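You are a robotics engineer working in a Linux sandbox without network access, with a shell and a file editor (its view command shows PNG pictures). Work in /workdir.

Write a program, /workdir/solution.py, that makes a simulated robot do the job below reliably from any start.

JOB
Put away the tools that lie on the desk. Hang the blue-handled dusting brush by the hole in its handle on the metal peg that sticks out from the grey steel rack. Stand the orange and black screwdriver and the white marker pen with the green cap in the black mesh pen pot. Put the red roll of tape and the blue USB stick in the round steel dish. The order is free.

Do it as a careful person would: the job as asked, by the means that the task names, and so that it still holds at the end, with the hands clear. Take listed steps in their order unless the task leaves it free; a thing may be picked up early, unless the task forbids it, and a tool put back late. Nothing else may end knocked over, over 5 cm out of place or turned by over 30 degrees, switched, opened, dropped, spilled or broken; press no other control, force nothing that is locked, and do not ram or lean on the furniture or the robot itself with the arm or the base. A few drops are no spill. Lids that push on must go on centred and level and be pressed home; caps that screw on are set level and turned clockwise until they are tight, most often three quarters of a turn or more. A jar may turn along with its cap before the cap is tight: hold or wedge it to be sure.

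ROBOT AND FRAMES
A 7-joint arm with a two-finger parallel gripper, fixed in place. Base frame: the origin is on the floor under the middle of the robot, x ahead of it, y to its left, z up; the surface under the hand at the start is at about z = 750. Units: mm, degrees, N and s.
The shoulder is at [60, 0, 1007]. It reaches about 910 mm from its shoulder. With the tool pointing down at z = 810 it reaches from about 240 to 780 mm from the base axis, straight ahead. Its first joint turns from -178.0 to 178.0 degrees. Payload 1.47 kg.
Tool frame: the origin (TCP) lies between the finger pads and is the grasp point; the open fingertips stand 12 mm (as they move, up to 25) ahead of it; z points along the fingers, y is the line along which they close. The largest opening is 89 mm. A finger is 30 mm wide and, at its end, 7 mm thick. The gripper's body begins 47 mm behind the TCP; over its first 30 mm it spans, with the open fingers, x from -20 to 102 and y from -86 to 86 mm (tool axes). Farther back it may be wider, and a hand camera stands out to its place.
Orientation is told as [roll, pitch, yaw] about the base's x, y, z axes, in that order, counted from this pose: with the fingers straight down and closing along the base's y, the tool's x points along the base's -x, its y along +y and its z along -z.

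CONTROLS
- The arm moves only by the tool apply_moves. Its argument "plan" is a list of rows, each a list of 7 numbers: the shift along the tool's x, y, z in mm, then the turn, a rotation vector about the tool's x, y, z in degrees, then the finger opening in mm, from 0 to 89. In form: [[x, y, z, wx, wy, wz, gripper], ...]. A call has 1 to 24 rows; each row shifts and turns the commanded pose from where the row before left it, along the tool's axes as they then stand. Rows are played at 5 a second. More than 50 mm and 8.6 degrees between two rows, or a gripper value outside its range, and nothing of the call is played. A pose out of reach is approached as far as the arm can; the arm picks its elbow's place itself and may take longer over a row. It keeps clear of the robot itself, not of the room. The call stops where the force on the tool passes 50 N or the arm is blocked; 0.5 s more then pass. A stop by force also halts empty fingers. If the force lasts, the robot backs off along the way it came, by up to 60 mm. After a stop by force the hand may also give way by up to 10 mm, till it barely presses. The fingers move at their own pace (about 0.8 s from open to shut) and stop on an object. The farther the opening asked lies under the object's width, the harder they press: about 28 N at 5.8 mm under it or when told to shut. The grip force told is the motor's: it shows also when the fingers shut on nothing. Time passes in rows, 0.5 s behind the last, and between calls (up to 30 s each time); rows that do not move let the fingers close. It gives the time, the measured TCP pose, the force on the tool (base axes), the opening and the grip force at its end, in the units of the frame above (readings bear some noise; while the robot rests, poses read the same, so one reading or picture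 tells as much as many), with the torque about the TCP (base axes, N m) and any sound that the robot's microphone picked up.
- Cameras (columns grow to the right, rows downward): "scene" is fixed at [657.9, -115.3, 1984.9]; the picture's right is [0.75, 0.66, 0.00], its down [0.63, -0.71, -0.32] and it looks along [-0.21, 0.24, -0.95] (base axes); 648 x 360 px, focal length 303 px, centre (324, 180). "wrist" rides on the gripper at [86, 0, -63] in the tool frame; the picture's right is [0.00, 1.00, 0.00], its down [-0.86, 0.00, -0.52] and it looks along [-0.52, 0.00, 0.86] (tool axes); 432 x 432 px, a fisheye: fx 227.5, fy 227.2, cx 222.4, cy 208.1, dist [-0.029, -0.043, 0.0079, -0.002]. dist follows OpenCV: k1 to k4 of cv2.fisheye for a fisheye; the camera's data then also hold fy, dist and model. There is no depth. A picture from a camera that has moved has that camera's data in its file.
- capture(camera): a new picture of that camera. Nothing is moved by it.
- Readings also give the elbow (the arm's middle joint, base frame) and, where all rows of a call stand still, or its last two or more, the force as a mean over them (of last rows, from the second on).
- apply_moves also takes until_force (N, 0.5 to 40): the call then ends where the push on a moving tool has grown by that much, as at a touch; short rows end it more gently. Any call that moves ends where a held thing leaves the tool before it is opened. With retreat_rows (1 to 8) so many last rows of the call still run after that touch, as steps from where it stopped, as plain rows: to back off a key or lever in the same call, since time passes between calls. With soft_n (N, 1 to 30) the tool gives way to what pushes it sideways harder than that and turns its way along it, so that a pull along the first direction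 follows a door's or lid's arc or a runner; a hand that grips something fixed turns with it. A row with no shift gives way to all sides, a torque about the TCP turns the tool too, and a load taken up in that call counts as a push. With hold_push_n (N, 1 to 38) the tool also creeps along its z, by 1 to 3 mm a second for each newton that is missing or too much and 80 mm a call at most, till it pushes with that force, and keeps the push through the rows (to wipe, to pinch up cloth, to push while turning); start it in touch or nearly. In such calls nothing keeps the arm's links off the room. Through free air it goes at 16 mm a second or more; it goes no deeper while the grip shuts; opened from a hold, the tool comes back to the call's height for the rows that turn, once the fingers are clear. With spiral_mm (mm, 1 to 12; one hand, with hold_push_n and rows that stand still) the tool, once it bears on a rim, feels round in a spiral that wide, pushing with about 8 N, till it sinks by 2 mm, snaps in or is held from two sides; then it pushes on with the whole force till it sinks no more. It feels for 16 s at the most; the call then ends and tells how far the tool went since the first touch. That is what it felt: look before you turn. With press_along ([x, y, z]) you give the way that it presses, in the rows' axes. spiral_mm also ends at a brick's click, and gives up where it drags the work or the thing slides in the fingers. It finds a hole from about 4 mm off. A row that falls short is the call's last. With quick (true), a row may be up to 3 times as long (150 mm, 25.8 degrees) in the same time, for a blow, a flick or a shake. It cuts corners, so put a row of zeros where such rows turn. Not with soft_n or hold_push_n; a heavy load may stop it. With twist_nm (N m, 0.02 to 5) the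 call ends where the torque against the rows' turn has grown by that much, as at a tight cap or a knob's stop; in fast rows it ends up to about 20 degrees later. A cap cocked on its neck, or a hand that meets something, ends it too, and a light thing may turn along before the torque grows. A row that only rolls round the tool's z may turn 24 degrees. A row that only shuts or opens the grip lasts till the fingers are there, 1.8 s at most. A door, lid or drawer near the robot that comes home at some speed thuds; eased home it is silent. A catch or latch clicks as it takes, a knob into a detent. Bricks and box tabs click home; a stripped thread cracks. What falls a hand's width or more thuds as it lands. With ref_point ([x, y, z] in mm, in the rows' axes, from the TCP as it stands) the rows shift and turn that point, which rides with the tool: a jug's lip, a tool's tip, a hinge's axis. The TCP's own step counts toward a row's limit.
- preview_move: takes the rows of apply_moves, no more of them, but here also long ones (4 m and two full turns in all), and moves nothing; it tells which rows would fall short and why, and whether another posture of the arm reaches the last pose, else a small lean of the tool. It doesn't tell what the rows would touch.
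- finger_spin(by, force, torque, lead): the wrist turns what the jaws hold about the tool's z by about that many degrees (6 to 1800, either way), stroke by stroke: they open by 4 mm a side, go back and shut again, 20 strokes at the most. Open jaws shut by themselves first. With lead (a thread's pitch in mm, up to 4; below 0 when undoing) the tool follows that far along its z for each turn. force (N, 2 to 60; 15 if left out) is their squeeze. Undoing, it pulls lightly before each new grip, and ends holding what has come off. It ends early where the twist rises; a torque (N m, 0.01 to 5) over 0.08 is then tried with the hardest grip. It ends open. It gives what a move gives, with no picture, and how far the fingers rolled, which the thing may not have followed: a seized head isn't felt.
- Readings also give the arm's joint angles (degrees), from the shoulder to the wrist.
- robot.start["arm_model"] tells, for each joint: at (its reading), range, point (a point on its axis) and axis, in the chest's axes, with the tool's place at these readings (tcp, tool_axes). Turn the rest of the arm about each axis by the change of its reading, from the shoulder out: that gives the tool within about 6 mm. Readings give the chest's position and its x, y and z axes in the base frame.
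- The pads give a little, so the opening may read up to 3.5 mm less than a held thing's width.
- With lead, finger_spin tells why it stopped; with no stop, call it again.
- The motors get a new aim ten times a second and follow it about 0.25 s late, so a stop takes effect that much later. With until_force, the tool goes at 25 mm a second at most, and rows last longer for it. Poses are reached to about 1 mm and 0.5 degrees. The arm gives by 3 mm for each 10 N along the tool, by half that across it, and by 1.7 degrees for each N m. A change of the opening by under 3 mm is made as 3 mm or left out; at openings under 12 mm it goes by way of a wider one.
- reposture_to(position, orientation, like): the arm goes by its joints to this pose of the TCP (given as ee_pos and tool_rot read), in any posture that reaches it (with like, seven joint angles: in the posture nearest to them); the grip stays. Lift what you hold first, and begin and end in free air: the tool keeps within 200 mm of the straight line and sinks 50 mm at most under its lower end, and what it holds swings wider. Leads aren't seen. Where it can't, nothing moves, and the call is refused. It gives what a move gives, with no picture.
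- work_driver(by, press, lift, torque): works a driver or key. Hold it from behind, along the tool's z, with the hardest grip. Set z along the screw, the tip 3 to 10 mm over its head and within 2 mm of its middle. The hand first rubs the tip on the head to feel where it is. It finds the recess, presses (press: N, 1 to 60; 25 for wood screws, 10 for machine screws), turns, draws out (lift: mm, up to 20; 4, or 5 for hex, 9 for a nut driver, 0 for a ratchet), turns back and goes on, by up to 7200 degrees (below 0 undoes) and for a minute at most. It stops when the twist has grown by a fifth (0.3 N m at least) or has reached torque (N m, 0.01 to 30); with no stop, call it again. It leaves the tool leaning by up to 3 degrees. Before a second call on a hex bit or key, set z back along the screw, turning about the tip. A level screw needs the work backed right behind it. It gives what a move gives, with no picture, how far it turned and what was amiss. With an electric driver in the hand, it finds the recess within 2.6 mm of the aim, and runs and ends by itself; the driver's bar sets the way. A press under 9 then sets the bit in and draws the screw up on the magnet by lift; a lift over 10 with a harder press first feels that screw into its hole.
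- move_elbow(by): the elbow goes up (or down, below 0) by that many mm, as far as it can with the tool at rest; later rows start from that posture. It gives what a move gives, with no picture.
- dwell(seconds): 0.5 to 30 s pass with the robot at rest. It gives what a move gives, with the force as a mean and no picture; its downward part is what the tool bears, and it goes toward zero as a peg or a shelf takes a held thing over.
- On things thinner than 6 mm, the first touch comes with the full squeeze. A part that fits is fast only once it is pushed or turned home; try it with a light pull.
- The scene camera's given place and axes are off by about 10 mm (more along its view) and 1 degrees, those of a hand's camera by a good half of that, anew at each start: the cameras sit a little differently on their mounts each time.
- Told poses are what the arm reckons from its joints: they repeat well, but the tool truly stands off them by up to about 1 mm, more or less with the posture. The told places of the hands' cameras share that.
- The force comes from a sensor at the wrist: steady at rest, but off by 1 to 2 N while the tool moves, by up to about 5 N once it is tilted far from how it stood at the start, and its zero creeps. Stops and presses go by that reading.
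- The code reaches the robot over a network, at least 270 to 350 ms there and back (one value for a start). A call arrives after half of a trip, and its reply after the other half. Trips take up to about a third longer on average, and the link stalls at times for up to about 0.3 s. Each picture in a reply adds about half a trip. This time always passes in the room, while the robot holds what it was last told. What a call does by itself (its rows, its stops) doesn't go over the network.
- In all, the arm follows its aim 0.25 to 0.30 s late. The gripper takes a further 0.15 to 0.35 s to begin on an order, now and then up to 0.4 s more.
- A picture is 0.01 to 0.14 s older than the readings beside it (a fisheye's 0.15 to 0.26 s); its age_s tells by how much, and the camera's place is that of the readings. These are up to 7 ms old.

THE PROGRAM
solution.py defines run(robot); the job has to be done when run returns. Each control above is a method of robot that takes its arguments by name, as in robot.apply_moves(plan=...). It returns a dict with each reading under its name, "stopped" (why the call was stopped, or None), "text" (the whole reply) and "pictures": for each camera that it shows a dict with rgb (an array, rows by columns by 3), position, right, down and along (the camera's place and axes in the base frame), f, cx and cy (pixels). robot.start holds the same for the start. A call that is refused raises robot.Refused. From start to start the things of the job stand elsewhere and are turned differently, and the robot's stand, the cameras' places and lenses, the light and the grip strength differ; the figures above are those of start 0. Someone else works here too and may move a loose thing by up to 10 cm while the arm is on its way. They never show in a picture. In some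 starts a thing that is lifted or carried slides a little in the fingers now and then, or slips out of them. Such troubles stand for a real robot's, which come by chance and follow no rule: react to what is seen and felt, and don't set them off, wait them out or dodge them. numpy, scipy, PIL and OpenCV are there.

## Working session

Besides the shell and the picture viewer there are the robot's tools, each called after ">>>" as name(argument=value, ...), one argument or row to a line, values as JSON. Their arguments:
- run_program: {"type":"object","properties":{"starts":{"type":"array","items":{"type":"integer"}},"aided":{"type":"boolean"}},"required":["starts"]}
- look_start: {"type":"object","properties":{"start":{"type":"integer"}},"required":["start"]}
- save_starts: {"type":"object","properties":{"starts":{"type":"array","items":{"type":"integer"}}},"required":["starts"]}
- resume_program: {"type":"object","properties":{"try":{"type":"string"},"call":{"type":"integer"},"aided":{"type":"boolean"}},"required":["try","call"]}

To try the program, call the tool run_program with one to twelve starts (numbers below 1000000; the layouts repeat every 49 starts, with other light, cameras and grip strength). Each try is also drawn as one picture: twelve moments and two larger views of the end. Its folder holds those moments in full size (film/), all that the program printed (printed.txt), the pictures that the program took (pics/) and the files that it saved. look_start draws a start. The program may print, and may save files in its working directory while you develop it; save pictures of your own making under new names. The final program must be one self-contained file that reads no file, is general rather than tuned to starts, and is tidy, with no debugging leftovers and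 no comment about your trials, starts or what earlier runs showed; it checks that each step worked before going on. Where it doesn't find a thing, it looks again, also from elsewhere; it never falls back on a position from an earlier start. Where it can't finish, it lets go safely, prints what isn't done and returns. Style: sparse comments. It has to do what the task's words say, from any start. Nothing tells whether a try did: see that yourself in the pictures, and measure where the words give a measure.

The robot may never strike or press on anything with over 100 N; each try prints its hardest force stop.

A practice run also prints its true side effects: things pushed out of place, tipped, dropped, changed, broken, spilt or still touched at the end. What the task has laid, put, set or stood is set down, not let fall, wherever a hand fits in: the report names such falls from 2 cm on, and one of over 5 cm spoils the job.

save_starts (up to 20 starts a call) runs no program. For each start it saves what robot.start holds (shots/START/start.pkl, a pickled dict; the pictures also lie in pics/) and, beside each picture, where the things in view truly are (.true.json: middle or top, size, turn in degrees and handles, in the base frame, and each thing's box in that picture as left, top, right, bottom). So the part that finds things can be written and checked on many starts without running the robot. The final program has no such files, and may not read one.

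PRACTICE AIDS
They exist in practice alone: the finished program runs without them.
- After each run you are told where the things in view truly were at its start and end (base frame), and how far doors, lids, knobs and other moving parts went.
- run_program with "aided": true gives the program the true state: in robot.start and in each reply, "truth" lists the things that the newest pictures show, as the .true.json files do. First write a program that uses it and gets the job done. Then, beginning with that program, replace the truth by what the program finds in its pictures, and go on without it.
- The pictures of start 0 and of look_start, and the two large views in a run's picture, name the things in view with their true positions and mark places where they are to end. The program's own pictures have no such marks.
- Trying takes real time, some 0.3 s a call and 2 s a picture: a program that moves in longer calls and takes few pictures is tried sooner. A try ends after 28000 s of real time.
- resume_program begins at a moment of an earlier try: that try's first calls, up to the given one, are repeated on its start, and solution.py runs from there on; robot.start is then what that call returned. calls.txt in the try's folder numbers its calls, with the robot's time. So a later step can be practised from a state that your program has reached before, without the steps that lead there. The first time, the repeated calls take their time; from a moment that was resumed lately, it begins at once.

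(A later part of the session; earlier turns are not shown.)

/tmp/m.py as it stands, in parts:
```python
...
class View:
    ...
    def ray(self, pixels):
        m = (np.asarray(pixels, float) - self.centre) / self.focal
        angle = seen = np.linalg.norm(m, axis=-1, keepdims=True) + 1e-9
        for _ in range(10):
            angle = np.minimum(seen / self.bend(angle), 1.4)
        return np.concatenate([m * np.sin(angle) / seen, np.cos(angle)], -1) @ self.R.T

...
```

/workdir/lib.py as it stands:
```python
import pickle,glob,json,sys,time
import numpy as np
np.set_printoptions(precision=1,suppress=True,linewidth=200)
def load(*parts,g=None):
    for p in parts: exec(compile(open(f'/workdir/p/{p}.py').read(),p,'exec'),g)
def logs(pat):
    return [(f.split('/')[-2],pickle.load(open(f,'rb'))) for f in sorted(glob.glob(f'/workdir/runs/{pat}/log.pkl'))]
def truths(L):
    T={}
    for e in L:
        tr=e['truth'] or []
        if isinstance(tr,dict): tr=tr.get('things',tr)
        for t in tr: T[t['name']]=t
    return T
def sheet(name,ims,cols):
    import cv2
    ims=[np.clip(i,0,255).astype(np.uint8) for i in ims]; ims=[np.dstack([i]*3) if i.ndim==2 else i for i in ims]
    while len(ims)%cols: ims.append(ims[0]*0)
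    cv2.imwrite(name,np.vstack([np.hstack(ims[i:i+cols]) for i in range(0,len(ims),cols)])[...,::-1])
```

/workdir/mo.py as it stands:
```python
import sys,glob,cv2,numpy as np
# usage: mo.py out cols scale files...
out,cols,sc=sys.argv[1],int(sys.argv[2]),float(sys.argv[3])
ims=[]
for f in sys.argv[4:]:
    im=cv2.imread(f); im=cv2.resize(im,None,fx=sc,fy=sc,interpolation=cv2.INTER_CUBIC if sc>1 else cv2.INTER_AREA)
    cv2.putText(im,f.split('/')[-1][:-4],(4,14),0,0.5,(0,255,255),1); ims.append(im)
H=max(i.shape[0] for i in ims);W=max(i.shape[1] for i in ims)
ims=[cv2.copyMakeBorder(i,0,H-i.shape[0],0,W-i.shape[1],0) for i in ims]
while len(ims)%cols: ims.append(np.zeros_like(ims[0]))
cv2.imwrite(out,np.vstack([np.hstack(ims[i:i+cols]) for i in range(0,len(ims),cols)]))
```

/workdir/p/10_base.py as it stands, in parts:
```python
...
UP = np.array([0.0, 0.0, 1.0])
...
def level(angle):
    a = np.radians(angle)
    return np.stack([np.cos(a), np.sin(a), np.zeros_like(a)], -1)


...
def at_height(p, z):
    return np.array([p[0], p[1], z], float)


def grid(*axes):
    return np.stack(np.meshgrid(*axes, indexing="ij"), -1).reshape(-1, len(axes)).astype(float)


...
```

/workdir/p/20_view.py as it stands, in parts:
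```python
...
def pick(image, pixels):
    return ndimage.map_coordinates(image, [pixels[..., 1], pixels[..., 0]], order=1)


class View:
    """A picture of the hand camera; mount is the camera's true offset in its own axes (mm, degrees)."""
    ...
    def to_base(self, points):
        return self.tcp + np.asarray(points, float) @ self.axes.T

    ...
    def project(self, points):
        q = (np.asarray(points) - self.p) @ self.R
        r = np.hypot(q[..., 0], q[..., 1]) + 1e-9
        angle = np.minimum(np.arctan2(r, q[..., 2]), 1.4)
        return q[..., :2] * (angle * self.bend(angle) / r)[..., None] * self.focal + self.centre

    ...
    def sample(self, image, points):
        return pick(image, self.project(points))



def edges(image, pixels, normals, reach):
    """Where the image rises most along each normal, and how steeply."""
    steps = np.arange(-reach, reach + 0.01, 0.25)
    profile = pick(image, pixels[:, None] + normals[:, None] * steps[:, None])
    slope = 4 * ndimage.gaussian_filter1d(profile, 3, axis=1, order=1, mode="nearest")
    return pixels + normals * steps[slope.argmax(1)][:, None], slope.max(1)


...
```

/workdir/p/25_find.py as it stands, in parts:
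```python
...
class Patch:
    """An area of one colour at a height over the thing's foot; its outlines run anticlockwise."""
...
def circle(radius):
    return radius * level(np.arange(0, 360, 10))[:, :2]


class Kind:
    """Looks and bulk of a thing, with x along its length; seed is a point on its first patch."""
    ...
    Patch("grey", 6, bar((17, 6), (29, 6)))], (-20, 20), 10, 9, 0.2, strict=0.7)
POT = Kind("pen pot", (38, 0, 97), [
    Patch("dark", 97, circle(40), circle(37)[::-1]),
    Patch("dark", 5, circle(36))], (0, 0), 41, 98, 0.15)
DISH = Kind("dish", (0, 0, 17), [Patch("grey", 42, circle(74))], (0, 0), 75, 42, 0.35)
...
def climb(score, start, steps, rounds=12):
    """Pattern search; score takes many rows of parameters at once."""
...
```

View /workdir/v/a.png

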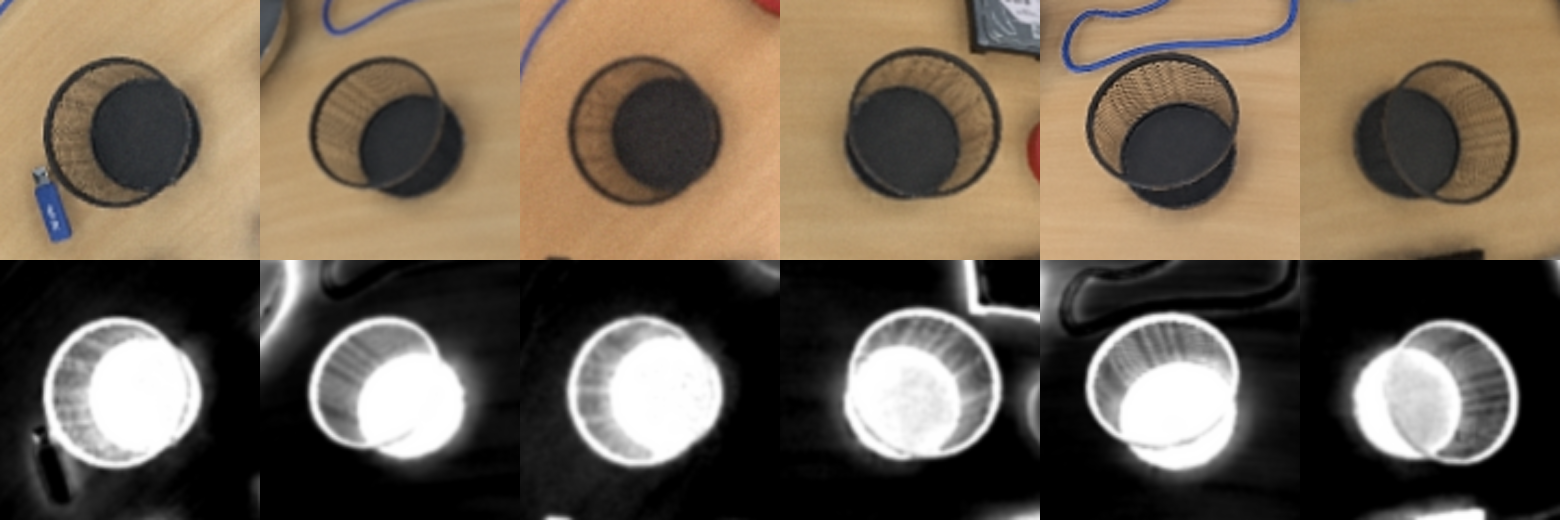

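```bash
cd /workdir; python3 - <<'E'
s=open('/workdir/p/25_find.py').read()
s=s.replace('''POT = Kind("pen pot", (38, 0, 97), [
    Patch("dark", 97, circle(40), circle(37)[::-1]),
    Patch("dark", 5, circle(36))], (0, 0), 41, 98, 0.15)''','''POT = Kind("pen pot", (39, 0, 97), [
    Patch("dark", 97, circle(41), circle(36.5)[::-1]),
    Patch("dark", 97, circle(41)),
    Patch("black", 5, circle(40))], (0, 0), 41, 98, 0.25)''')
open('/workdir/p/25_find.py','w').write(s)
E
python3 t22.py pot
```

```text
pen pot
  019_start0   0.47 0.58 0.14! [-0.1 -2.7  0. ] false 0.15 (235,-13)
  019_start10  0.53 0.55 0.37 [2.9 0.8 0. ] false 0.16 (381,14)
  019_start15  0.36 0.57 0.20 [-0.4  1.3  0. ] false 0.18 (233,-36)
  019_start19  0.46 0.45 0.32 [ 1.5 -0.5  0. ] false 0.13 (236,-37)
  019_start27  0.30 0.54 0.42 [ 0.9 -0.8  0. ] false 0.15 (1,64)
  020_start14  0.15! 0.42 0.49 [-4.3 -2.6  0. ] false 0.15 (422,1)
  020_start2   0.21 0.59 0.43 [-0.5  0.4  0. ] false 0.17 (52,-19)
  020_start23  0.57 0.58 0.32 [-2.3  1.5  0. ] false 0.16 (435,97)
  020_start25  0.36 0.59 0.51 [-0.1  1.6  0. ] false 0.14 (487,75)
  020_start31  0.17 0.57 0.57 [-1.9 -2.   0. ] false 0.14 (218,-9)
  020_start34  0.26 0.62 0.50 [ 0.2 -1.   0. ] false 0.15 (289,3)
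  020_start4   0.16! 0.49 0.59 [0.3 0.8 0. ] false 0.18 (212,-38)
  020_start7   0.19 0.61 0.52 [-2.3  1.2  0. ] false 0.16 (408,-37)
  median [-0.1  0.4  0. ] 0.7s
```

```bash
cd /workdir; sed -i 's/(0, 0), 41, 98, 0.25)/(0, 0), 41, 98, 0.28)/' p/25_find.py
cat > p/27_peg.py <<'E'


def thin_and_bright(view, size):
    light = cv2.GaussianBlur(view.rgb.mean(2), (0, 0), 0.8)
    tops = cv2.morphologyEx(light, cv2.MORPH_TOPHAT, cv2.getStructuringElement(cv2.MORPH_ELLIPSE, (size, size)))
    return cv2.GaussianBlur(tops, (0, 0), 1.5) / np.median(light[light > 15])


def find_peg(views, places, inward):
    """The place where all views show the bright, upturned end of a rod that runs inward from it."""
    maps = [thin_and_bright(view, 17) for view in views]
    rod = np.array([a * inward - min(a, 18) * UP for a in range(8, 72, 8)])

    def fit(tips):
        ends = [view.sample(m, tips) for view, m in zip(views, maps)]
        rods = [np.sqrt(view.sample(m, tips[:, None] + rod)).mean(1) ** 2 for view, m in zip(views, maps)]
        return np.sqrt(np.prod(ends, 0) * np.prod(rods, 0)) ** (1 / len(views))

    ends = np.min([view.sample(m, places) for view, m in zip(views, maps)], 0)
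    places = places[np.argsort(ends)[-3000:]]
    return climb(fit, places[fit(places).argmax()], (2, 2, 2))
E
cat > t24.py <<'E'
from lib import *
load('10_base','20_view','25_find','27_peg','x_survey',g=globals())
M={n:m for n,m,_ in pickle.load(open('v/mounts.pkl','rb'))}
for name,L in logs('020_*'):
    V=[View(e['pic'],88.7,M[name]) for e in L]; T=truths(L)
    pg=T['rack peg']; u=level(pg['yaw']); v=level(pg['yaw']+90); o=at_height(np.array(pg['top'])+79*u-254*v,0)
    tip=at_height(np.array(pg['top'])-47*v,1138.3)
    P=o+grid(np.arange(-260,20,3),np.arange(130,400,3),np.arange(950,1270,3))@np.array([u,v,UP]); s=''
    for idx in((4,5),(4,5,6)):
        t=time.time(); W=[V[i] for i in idx]; p,sc=find_peg(W,P,v); t=time.time()-t
        p2,sc2=find_peg(W,P[np.linalg.norm(P-tip,axis=1)>30],v)
        s+=' %s %.2f false %.2f %s|'%(np.array([u,v,UP])@(p-tip),sc,sc2,np.array([u,v,UP])@(p2-tip))
    print(name,s,'%.1f'%t)
E
python3 t24.py
```

```text
020_start14  [-0.7  0.  -6.8] 0.71 false 0.71 [-0.6  0.3 -6.3]| [-2.5  1.7 -8. ] 0.71 false 0.54 [-170.4   81.8  132.7]| 0.5
020_start2  [-1.2  4.8 -2.5] 0.71 false 0.71 [-2.   5.5 -2.8]| [-1.   3.2 -2.2] 0.54 false 0.54 [-1.   4.  -2.3]| 0.5
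020_start23  [-1.2  5.2 -3. ] 0.69 false 0.69 [-1.2  5.6 -3.3]| [-0.8  4.8 -2.8] 0.55 false 0.27 [   7.3   33.  -188.7]| 0.5
020_start25  [-2.6  2.6 -4. ] 0.68 false 0.67 [-3.4  3.3 -4.3]| [-2.   2.1 -3. ] 0.61 false 0.60 [-5.6  5.6 -5.3]| 0.5
020_start31  [ 1.2  1.1 -3. ] 0.69 false 0.68 [-4.   5.6 -7.3]| [-0.1  2.1 -4. ] 0.65 false 0.56 [-179.6   82.1  137.7]| 0.5
020_start34  [-1.7  3.7 -1.5] 0.66 false 0.66 [-4.2  5.6 -3.3]| [-1.7  3.6 -1.9] 0.57 false 0.57 [-1.7  2.2 -1.3]| 0.5
020_start4  [-2.8  2.3 -4.5] 0.69 false 0.69 [-2.5  2.5 -4.3]| [-2.1  2.  -4.2] 0.65 false 0.64 [-1.   1.  -3.3]| 0.5
020_start7  [-1.4  1.3 -3.6] 0.68 false 0.68 [-2.7  2.6 -4.3]| [-1.6  1.4 -3.7] 0.62 false 0.50 [-175.3   78.6  137.7]| 0.5
```

```bash
cd /workdir; cat src/exp_common.py; ls src; grep -n "capture" runs/013_start0/calls.txt | head -30; sed -n '/^def run/,$p' runs/017_start0/solution.py | head -50; python3 mo.py v/a.png 4 0.9 $(ls runs/013_start0/pics/*wrist.png | head -8)
```

```text
from scipy.ndimage import map_coordinates
FIX=np.array([-0.14,-1.13,-8.1,0.07,0.1,0.04])
MOUNT=Rot.from_euler('xyz',[-31.05,0,90],degrees=True).as_matrix(); CAMP=np.array([86.2,0,-63.2])
def look(a):
    a.r=a.robot.dwell(seconds=0.5); return View(a.snap()['pictures']['wrist'],FIX)
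def tool_of(w):
    R=w.R0@MOUNT.T; return w.p0-R@CAMP,R
def circle_fit(w,img,c,ex,ey,r,span):
    th=np.linspace(0,2*np.pi,48,endpoint=False); ring=np.cos(th)[:,None]*ex+np.sin(th)[:,None]*ey
    for step in(span/8,span/50):
        g=np.arange(-8,9)*step; C=c+g[:,None,None]*ex+g[None,:,None]*ey
        def S(rr):
            px=w.proj(C[:,:,None]+rr*ring); return map_coordinates(img,[px[...,1],px[...,0]],order=1)
        sc=np.sqrt(np.maximum(S(r-.45)-S(r+.45),0)).mean(2); i,j=np.unravel_index(sc.argmax(),sc.shape); c=C[i,j]
    return c,sc.max()
def hole_of(w,guess):
    p,R=tool_of(w); im=w.rgb.astype(float); bl=im[...,0]-im[...,2]
    best=max((circle_fit(w,bl,p+R@guess,R[:,0],R[:,1],r,6)+(r,) for r in np.arange(3.9,5.2,.05)),key=lambda t:t[1])
    return R.T@(best[0]-p),round(best[2],2)
base0.py
cam0.py
e1.py
e2.py
e3.py
e4.py
e5.py
e6.py
e7.py
e8.py
e9.py
exp_common.py
kin0.py
7:7 10.7 s capture
13:13 20.2 s capture
16:16 23.3 s capture
19:19 26.2 s capture
23:23 30.5 s capture
27:27 36.2 s capture
31:31 41.7 s capture
35:35 47.4 s capture
39:39 52.9 s capture
43:43 58.4 s capture
47:47 64.0 s capture
51:51 69.5 s capture
55:55 75.0 s capture
59:59 80.5 s capture
63:63 86.0 s capture
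67:67 91.6 s capture
71:71 97.1 s capture
75:75 102.6 s capture
79:79 108.2 s capture
83:83 113.7 s capture
87:87 119.2 s capture
91:91 124.7 s capture
94:94 128.4 s capture
def run(robot):
    r=robot.dwell(seconds=0.5); F0=np.array(r['contact_force']); T0=np.array(r['torque'])
    def rep(r,tag):
        p,R=pose(r); d=p+R@[0,0,17]-[332,446,1120]
        return show(robot,f"{tag} pitch {np.degrees(np.arcsin(-R[2,2])):.1f} pivot {(d[0]+d[1])*.7071:.1f} {d[2]:.1f} F {(R.T@(r['contact_force']-F0)).round(1)} T {(R.T@(r['torque']-T0)).round(2)} w {r['grip_width']} {r['stopped']}")
    H=np.array([332-34*.7071,446-34*.7071,1125])
    for push in(5,5,10,10,10,15,15,15,20,20,20,20):
        p,R=pose(r); ref=R.T@(H-p); ref[1]=0.8
        rows=[[0,0,0,0,0,4*s,0] for s in(1,1,-1,-1,-1,-1,1,1)*2]+[[0,0,0,0,0,0,0]]*3
        r=robot.apply_moves(plan=rows,ref_point=list(map(float,ref)),hold_push_n=push); tilt=rep(r,f'{push}')
        p,R=pose(r); w=tilt-(90-np.degrees(np.arcsin(-R[2,2])))-2; Fx=(R.T@(r['contact_force']-F0))[0]
        r=robot.apply_moves(plan=[[float(np.clip(Fx/5,-2,2)),0,0,0,float(np.clip(w,-8,8)),0,0]]+[[0,0,0,0,0,0,0]]*3,ref_point=[0,0,17])
        if tilt>80: break
    robot.apply_moves(plan=[[0,0,0,0,0,0,60]]*3)
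    robot.apply_moves(plan=[[0,0,-20,0,0,0,60]]*3); show(robot)
```

View /workdir/v/a.png

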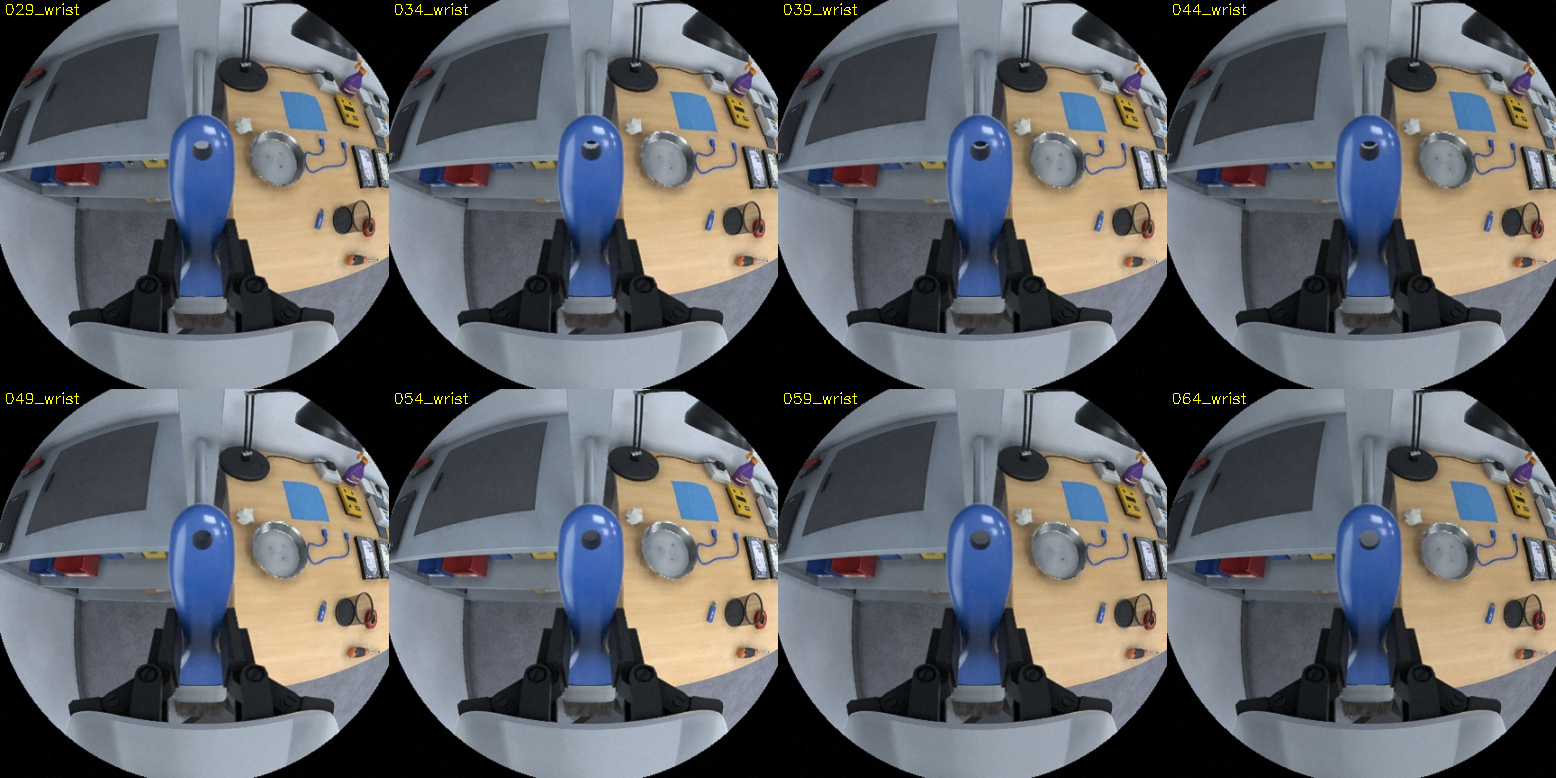

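```bash
cd /workdir; cat > t25.py <<'E'
from lib import *
load('10_base','20_view','25_find','27_peg','x_survey',g=globals())
M={n:m for n,m,_ in pickle.load(open('v/mounts.pkl','rb'))}
W=[];ims=[]
for name,L in logs('019_start0')+logs('019_start15')+logs('020_start7')+logs('020_start34')+logs('020_start31'):
    V=[View(e['pic'],88.7,M[name]) for e in L]; T=truths(L)
    pg=T['rack peg']; u=level(pg['yaw']); v=level(pg['yaw']+90); o=at_height(np.array(pg['top'])+79*u-254*v,0)
    G=grid(np.arange(-50,400,6),np.arange(300,750,6),np.arange(900,1300,6)); P=o+G@np.array([u,v,UP])
    if 'cnt' not in globals(): cnt=np.zeros(len(G)); ok=np.zeros(len(G))
    for w in V:
        px=w.project(P); vis=np.hypot(*(px-w.centre).T)<205; g=pick(w.rgb.mean(2),px)
        cnt+=vis&(g<95); ok+=vis
    if name[:3]=='020':
        c=np.array(T['steel parts dish']['centre']); w=V[3]
        g=grid(np.arange(-85,85,1/3),np.arange(-85,85,1/3),[0]); im=np.stack([w.sample(w.rgb[...,k],at_height(c,767)+g) for k in range(3)],-1).reshape(510,510,3).copy()
        for r in(60,70): cv2.circle(im,(255,255),r*3,(255,0,0),1)
        ims.append(im)
S=G[(ok>=12)&(cnt>=.93*ok)]; print(len(S))
for z in range(900,1300,30):
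    s=S[(S[:,2]>=z)&(S[:,2]<z+30)]
    if len(s): print(z,len(s),s.min(0)[:2],s.max(0)[:2])
sheet('v/a.png',ims,3)
E
python3 t25.py
```

```text
8747
900 772 [-50. 324.] [ 70. 690.]
930 571 [-50. 324.] [ 58. 486.]
960 373 [-44. 348.] [ 40. 444.]
990 245 [-32. 318.] [220. 744.]
1020 423 [-14. 312.] [220. 726.]
1050 1074 [ 82. 456.] [220. 744.]
1080 1820 [ 82. 396.] [208. 714.]
1110 1859 [ 88. 348.] [196. 654.]
1140 1203 [ 94. 312.] [172. 600.]
1170 398 [112. 378.] [154. 564.]
1200 9 [112. 420.] [130. 456.]
```

View /workdir/v/a.png

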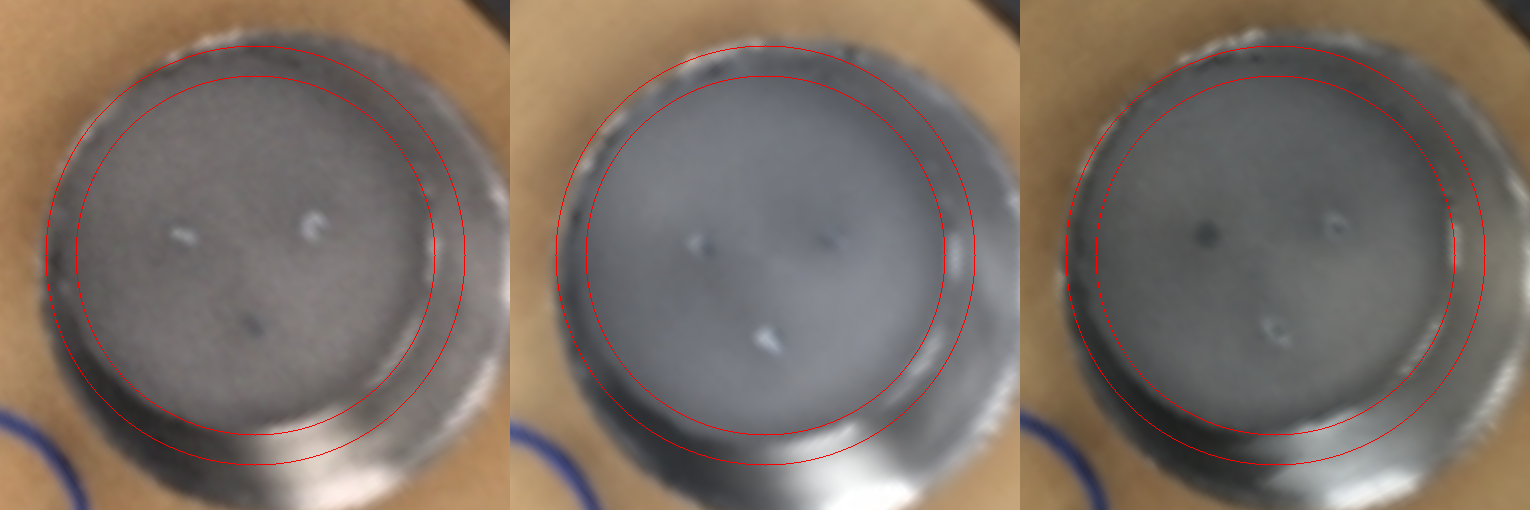

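```bash
cd /workdir; cat runs/017_start0/printed.txt | cut -c1-220; cat > t26.py <<'E'
from lib import *
load('10_base','20_view','25_find','27_peg',g=globals())
import os
print([f for f in os.listdir('runs/013_start0')])
j=json.load(open('runs/013_start0/pics/029_wrist.json')); print(j)
pic=dict(j,rgb=cv2.imread('runs/013_start0/pics/029_wrist.png')[...,::-1])
E
python3 t26.py
```

```text
5 pitch 44.7 pivot -74.3 -42.0 F [ 1.8  0.2 -2.3] T [-0.01  0.01  0.01] w 25.5 None | tilt 53 hole -34.8 5.5
5 pitch 39.0 pivot -72.6 -43.5 F [-0.7  0.6 -4. ] T [-0.03 -0.01  0.04] w 25.5 None | tilt 54 hole -34.1 5.5
10 pitch 37.9 pivot -70.2 -45.4 F [-3.4  0.7 -9.8] T [-0.11  0.08  0.01] w 25.5 None | tilt 56 hole -33.5 5.6
10 pitch 35.8 pivot -69.3 -46.6 F [ -2.3   0.5 -10.8] T [-0.09  0.11  0.01] w 25.5 None | tilt 57 hole -33.5 5.5
10 pitch 34.9 pivot -68.3 -47.6 F [ -2.5   2.1 -11.4] T [-0.07  0.11 -0.01] w 25.5 None | tilt 58 hole -33.6 5.5
15 pitch 33.8 pivot -66.6 -48.9 F [ -2.3   2.3 -15. ] T [ 0.07  0.18 -0.15] w 25.2 None | tilt 60 hole -33.9 5.3
15 pitch 32.2 pivot -64.7 -50.1 F [ -0.8   2.4 -12.3] T [ 0.04  0.21 -0.06] w 25.2 None | tilt 61 hole -33.3 5.2
15 pitch 30.9 pivot -63.2 -51.3 F [ -0.4   1.5 -14.2] T [-0.31  0.15 -0.09] w 25.2 None | tilt 62 hole -33.4 5.1
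20 pitch 29.7 pivot -59.4 -53.0 F [ -1.5   3.7 -19.2] T [-0.1   0.28 -0.11] w 25.2 None | tilt 64 hole -31.7 3.7
20 pitch 27.9 pivot -54.6 -55.6 F [  1.1   5.  -19.9] T [-0.06  0.37 -0.19] w 25.2 None | tilt 68 hole -32.5 3.6
20 pitch 23.5 pivot -46.3 -58.6 F [  2.3   3.2 -18.7] T [ 0.    0.5  -0.11] w 25.2 None | tilt 73 hole -29.6 3.5
20 pitch 18.6 pivot -20.0 -62.2 F [12.4  0.6 -9.1] T [-0.05  0.6   0.07] w 25.2 None | tilt 84 hole -16.2 2.4
 | tilt 89 hole -19.4 2.0
['film', 'calls.txt', 'solution.py', 'printed.txt', 'pics', 'log.pkl', 'film.png']
{'position': [263.5, 375.4, 1223.4], 'right': [0.7081, -0.7061, 0.0026], 'down': [-0.684, -0.6869, -0.2455], 'along': [0.1751, 0.172, -0.9695], 'f': 227.5, 'cx': 222.4, 'cy': 208.1, 'fy': 227.2, 'dist': [-0.029, -0.043, 0.0079, -0.002], 'model': 'fisheye', 'age_s': 0.234}
```

```bash
cd /workdir; cat > t26.py <<'E'
from lib import *
load('10_base','20_view','25_find','27_peg',g=globals())
np.set_printoptions(precision=2)
ims=[]
for f in('029','049','064'):
    j=json.load(open(f'runs/013_start0/pics/{f}_wrist.json'))
    v=View(dict(j,rgb=cv2.imread(f'runs/013_start0/pics/{f}_wrist.png')[...,::-1]),25.5,np.array([-0.3,-0.7,-5.9,0,0.1,0.1]))
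    cam=(v.p-v.tcp)@v.axes; print('cam',cam)
    img=np.log(v.rgb[...,0]+10)-np.log(v.rgb[...,2]+10)
    img2=v.rgb[...,0]-v.rgb[...,2]
    H=cam+[-28.1,2,78]; ring=level(np.arange(0,360,15))
    def on(px,z):
        d=v.ray(px)@v.axes; return cam+d*(z-cam[2])/d[:,2:]
    for _ in range(3):
        a=v.project(v.to_base(H+4.2*ring)); n=a-a.mean(0); n/=np.linalg.norm(n,axis=1,keepdims=True)
        fnd,st=edges(-img2,a,n,3); q=on(fnd,H[2]); r=least_squares(lambda x:np.hypot(*(q[:,:2]-x[:2]).T)-x[2],[*H[:2],4],loss='soft_l1',f_scale=.1); H[:2]=r.x[:2]
    print('hole',H,'rel',H-cam,'r',r.x[2],r.fun.std())
    S=np.array([8,4,0,-5,-10,-15,-20,-25,-30,-35]); W=[]
    for sg in(-1,1):
        P=H+np.c_[S,S*0+sg*13,S*0+7]; a=v.project(v.to_base(P)); n=np.tile([sg,0.],(len(S),1)); fnd,st=edges(img2,a,n,20); W.append(on(fnd,H[2]+7)[:,1]-H[1])
    print(S,'\n',(W[1]-W[0])/2,'\n',(W[1]+W[0])/2)
    a=v.project(v.to_base(H+[[12,0,7]])); print('end',on(edges(img2,a,np.array([[0,-1.]]),12)[0],H[2]+7)-H)
    ims.append(cv2.resize(v.rgb[115:245,160:290],None,fx=4,fy=4,interpolation=cv2.INTER_CUBIC))
sheet('v/a.png',ims,3)
E
python3 t26.py
```

```text
cam [ 89.84  -0.3  -67.89]
hole [60.44  0.53 10.11] rel [-29.4    0.83  78.  ] r 4.247466552237879 0.0644560492125756
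[  8   4   0  -5 -10 -15 -20 -25 -30 -35] 
 [10.57 12.7  13.75 14.54 15.42 15.48 15.65 15.55 15.21 14.55] 
 [ 0.28  0.1   0.05  0.   -0.42 -0.1  -0.21 -0.16 -0.23 -0.24]
end [[13.18 -0.    7.  ]]
cam [ 89.84  -0.3  -67.89]
hole [60.27  0.54 10.11] rel [-29.57   0.84  78.  ] r 4.242626562654976 0.06184479592486108
[  8   4   0  -5 -10 -15 -20 -25 -30 -35] 
 [10.57 12.75 13.91 14.65 15.58 15.54 15.65 15.61 15.27 14.55] 
 [ 0.19  0.05  0.1   0.   -0.47 -0.05 -0.1  -0.22 -0.29 -0.36]
end [[13.28 -0.    7.  ]]
cam [ 89.84  -0.3  -67.89]
hole [60.18  0.54 10.11] rel [-29.67   0.84  78.  ] r 4.260161255202967 0.06072102097881347
[  8   4   0  -5 -10 -15 -20 -25 -30 -35] 
 [10.62 12.8  13.86 14.65 15.69 15.59 15.71 15.61 15.21 14.61] 
 [ 0.24  0.1   0.15  0.   -0.57 -0.1  -0.16 -0.22 -0.23 -0.3 ]
end [[13.38 -0.    7.  ]]
```

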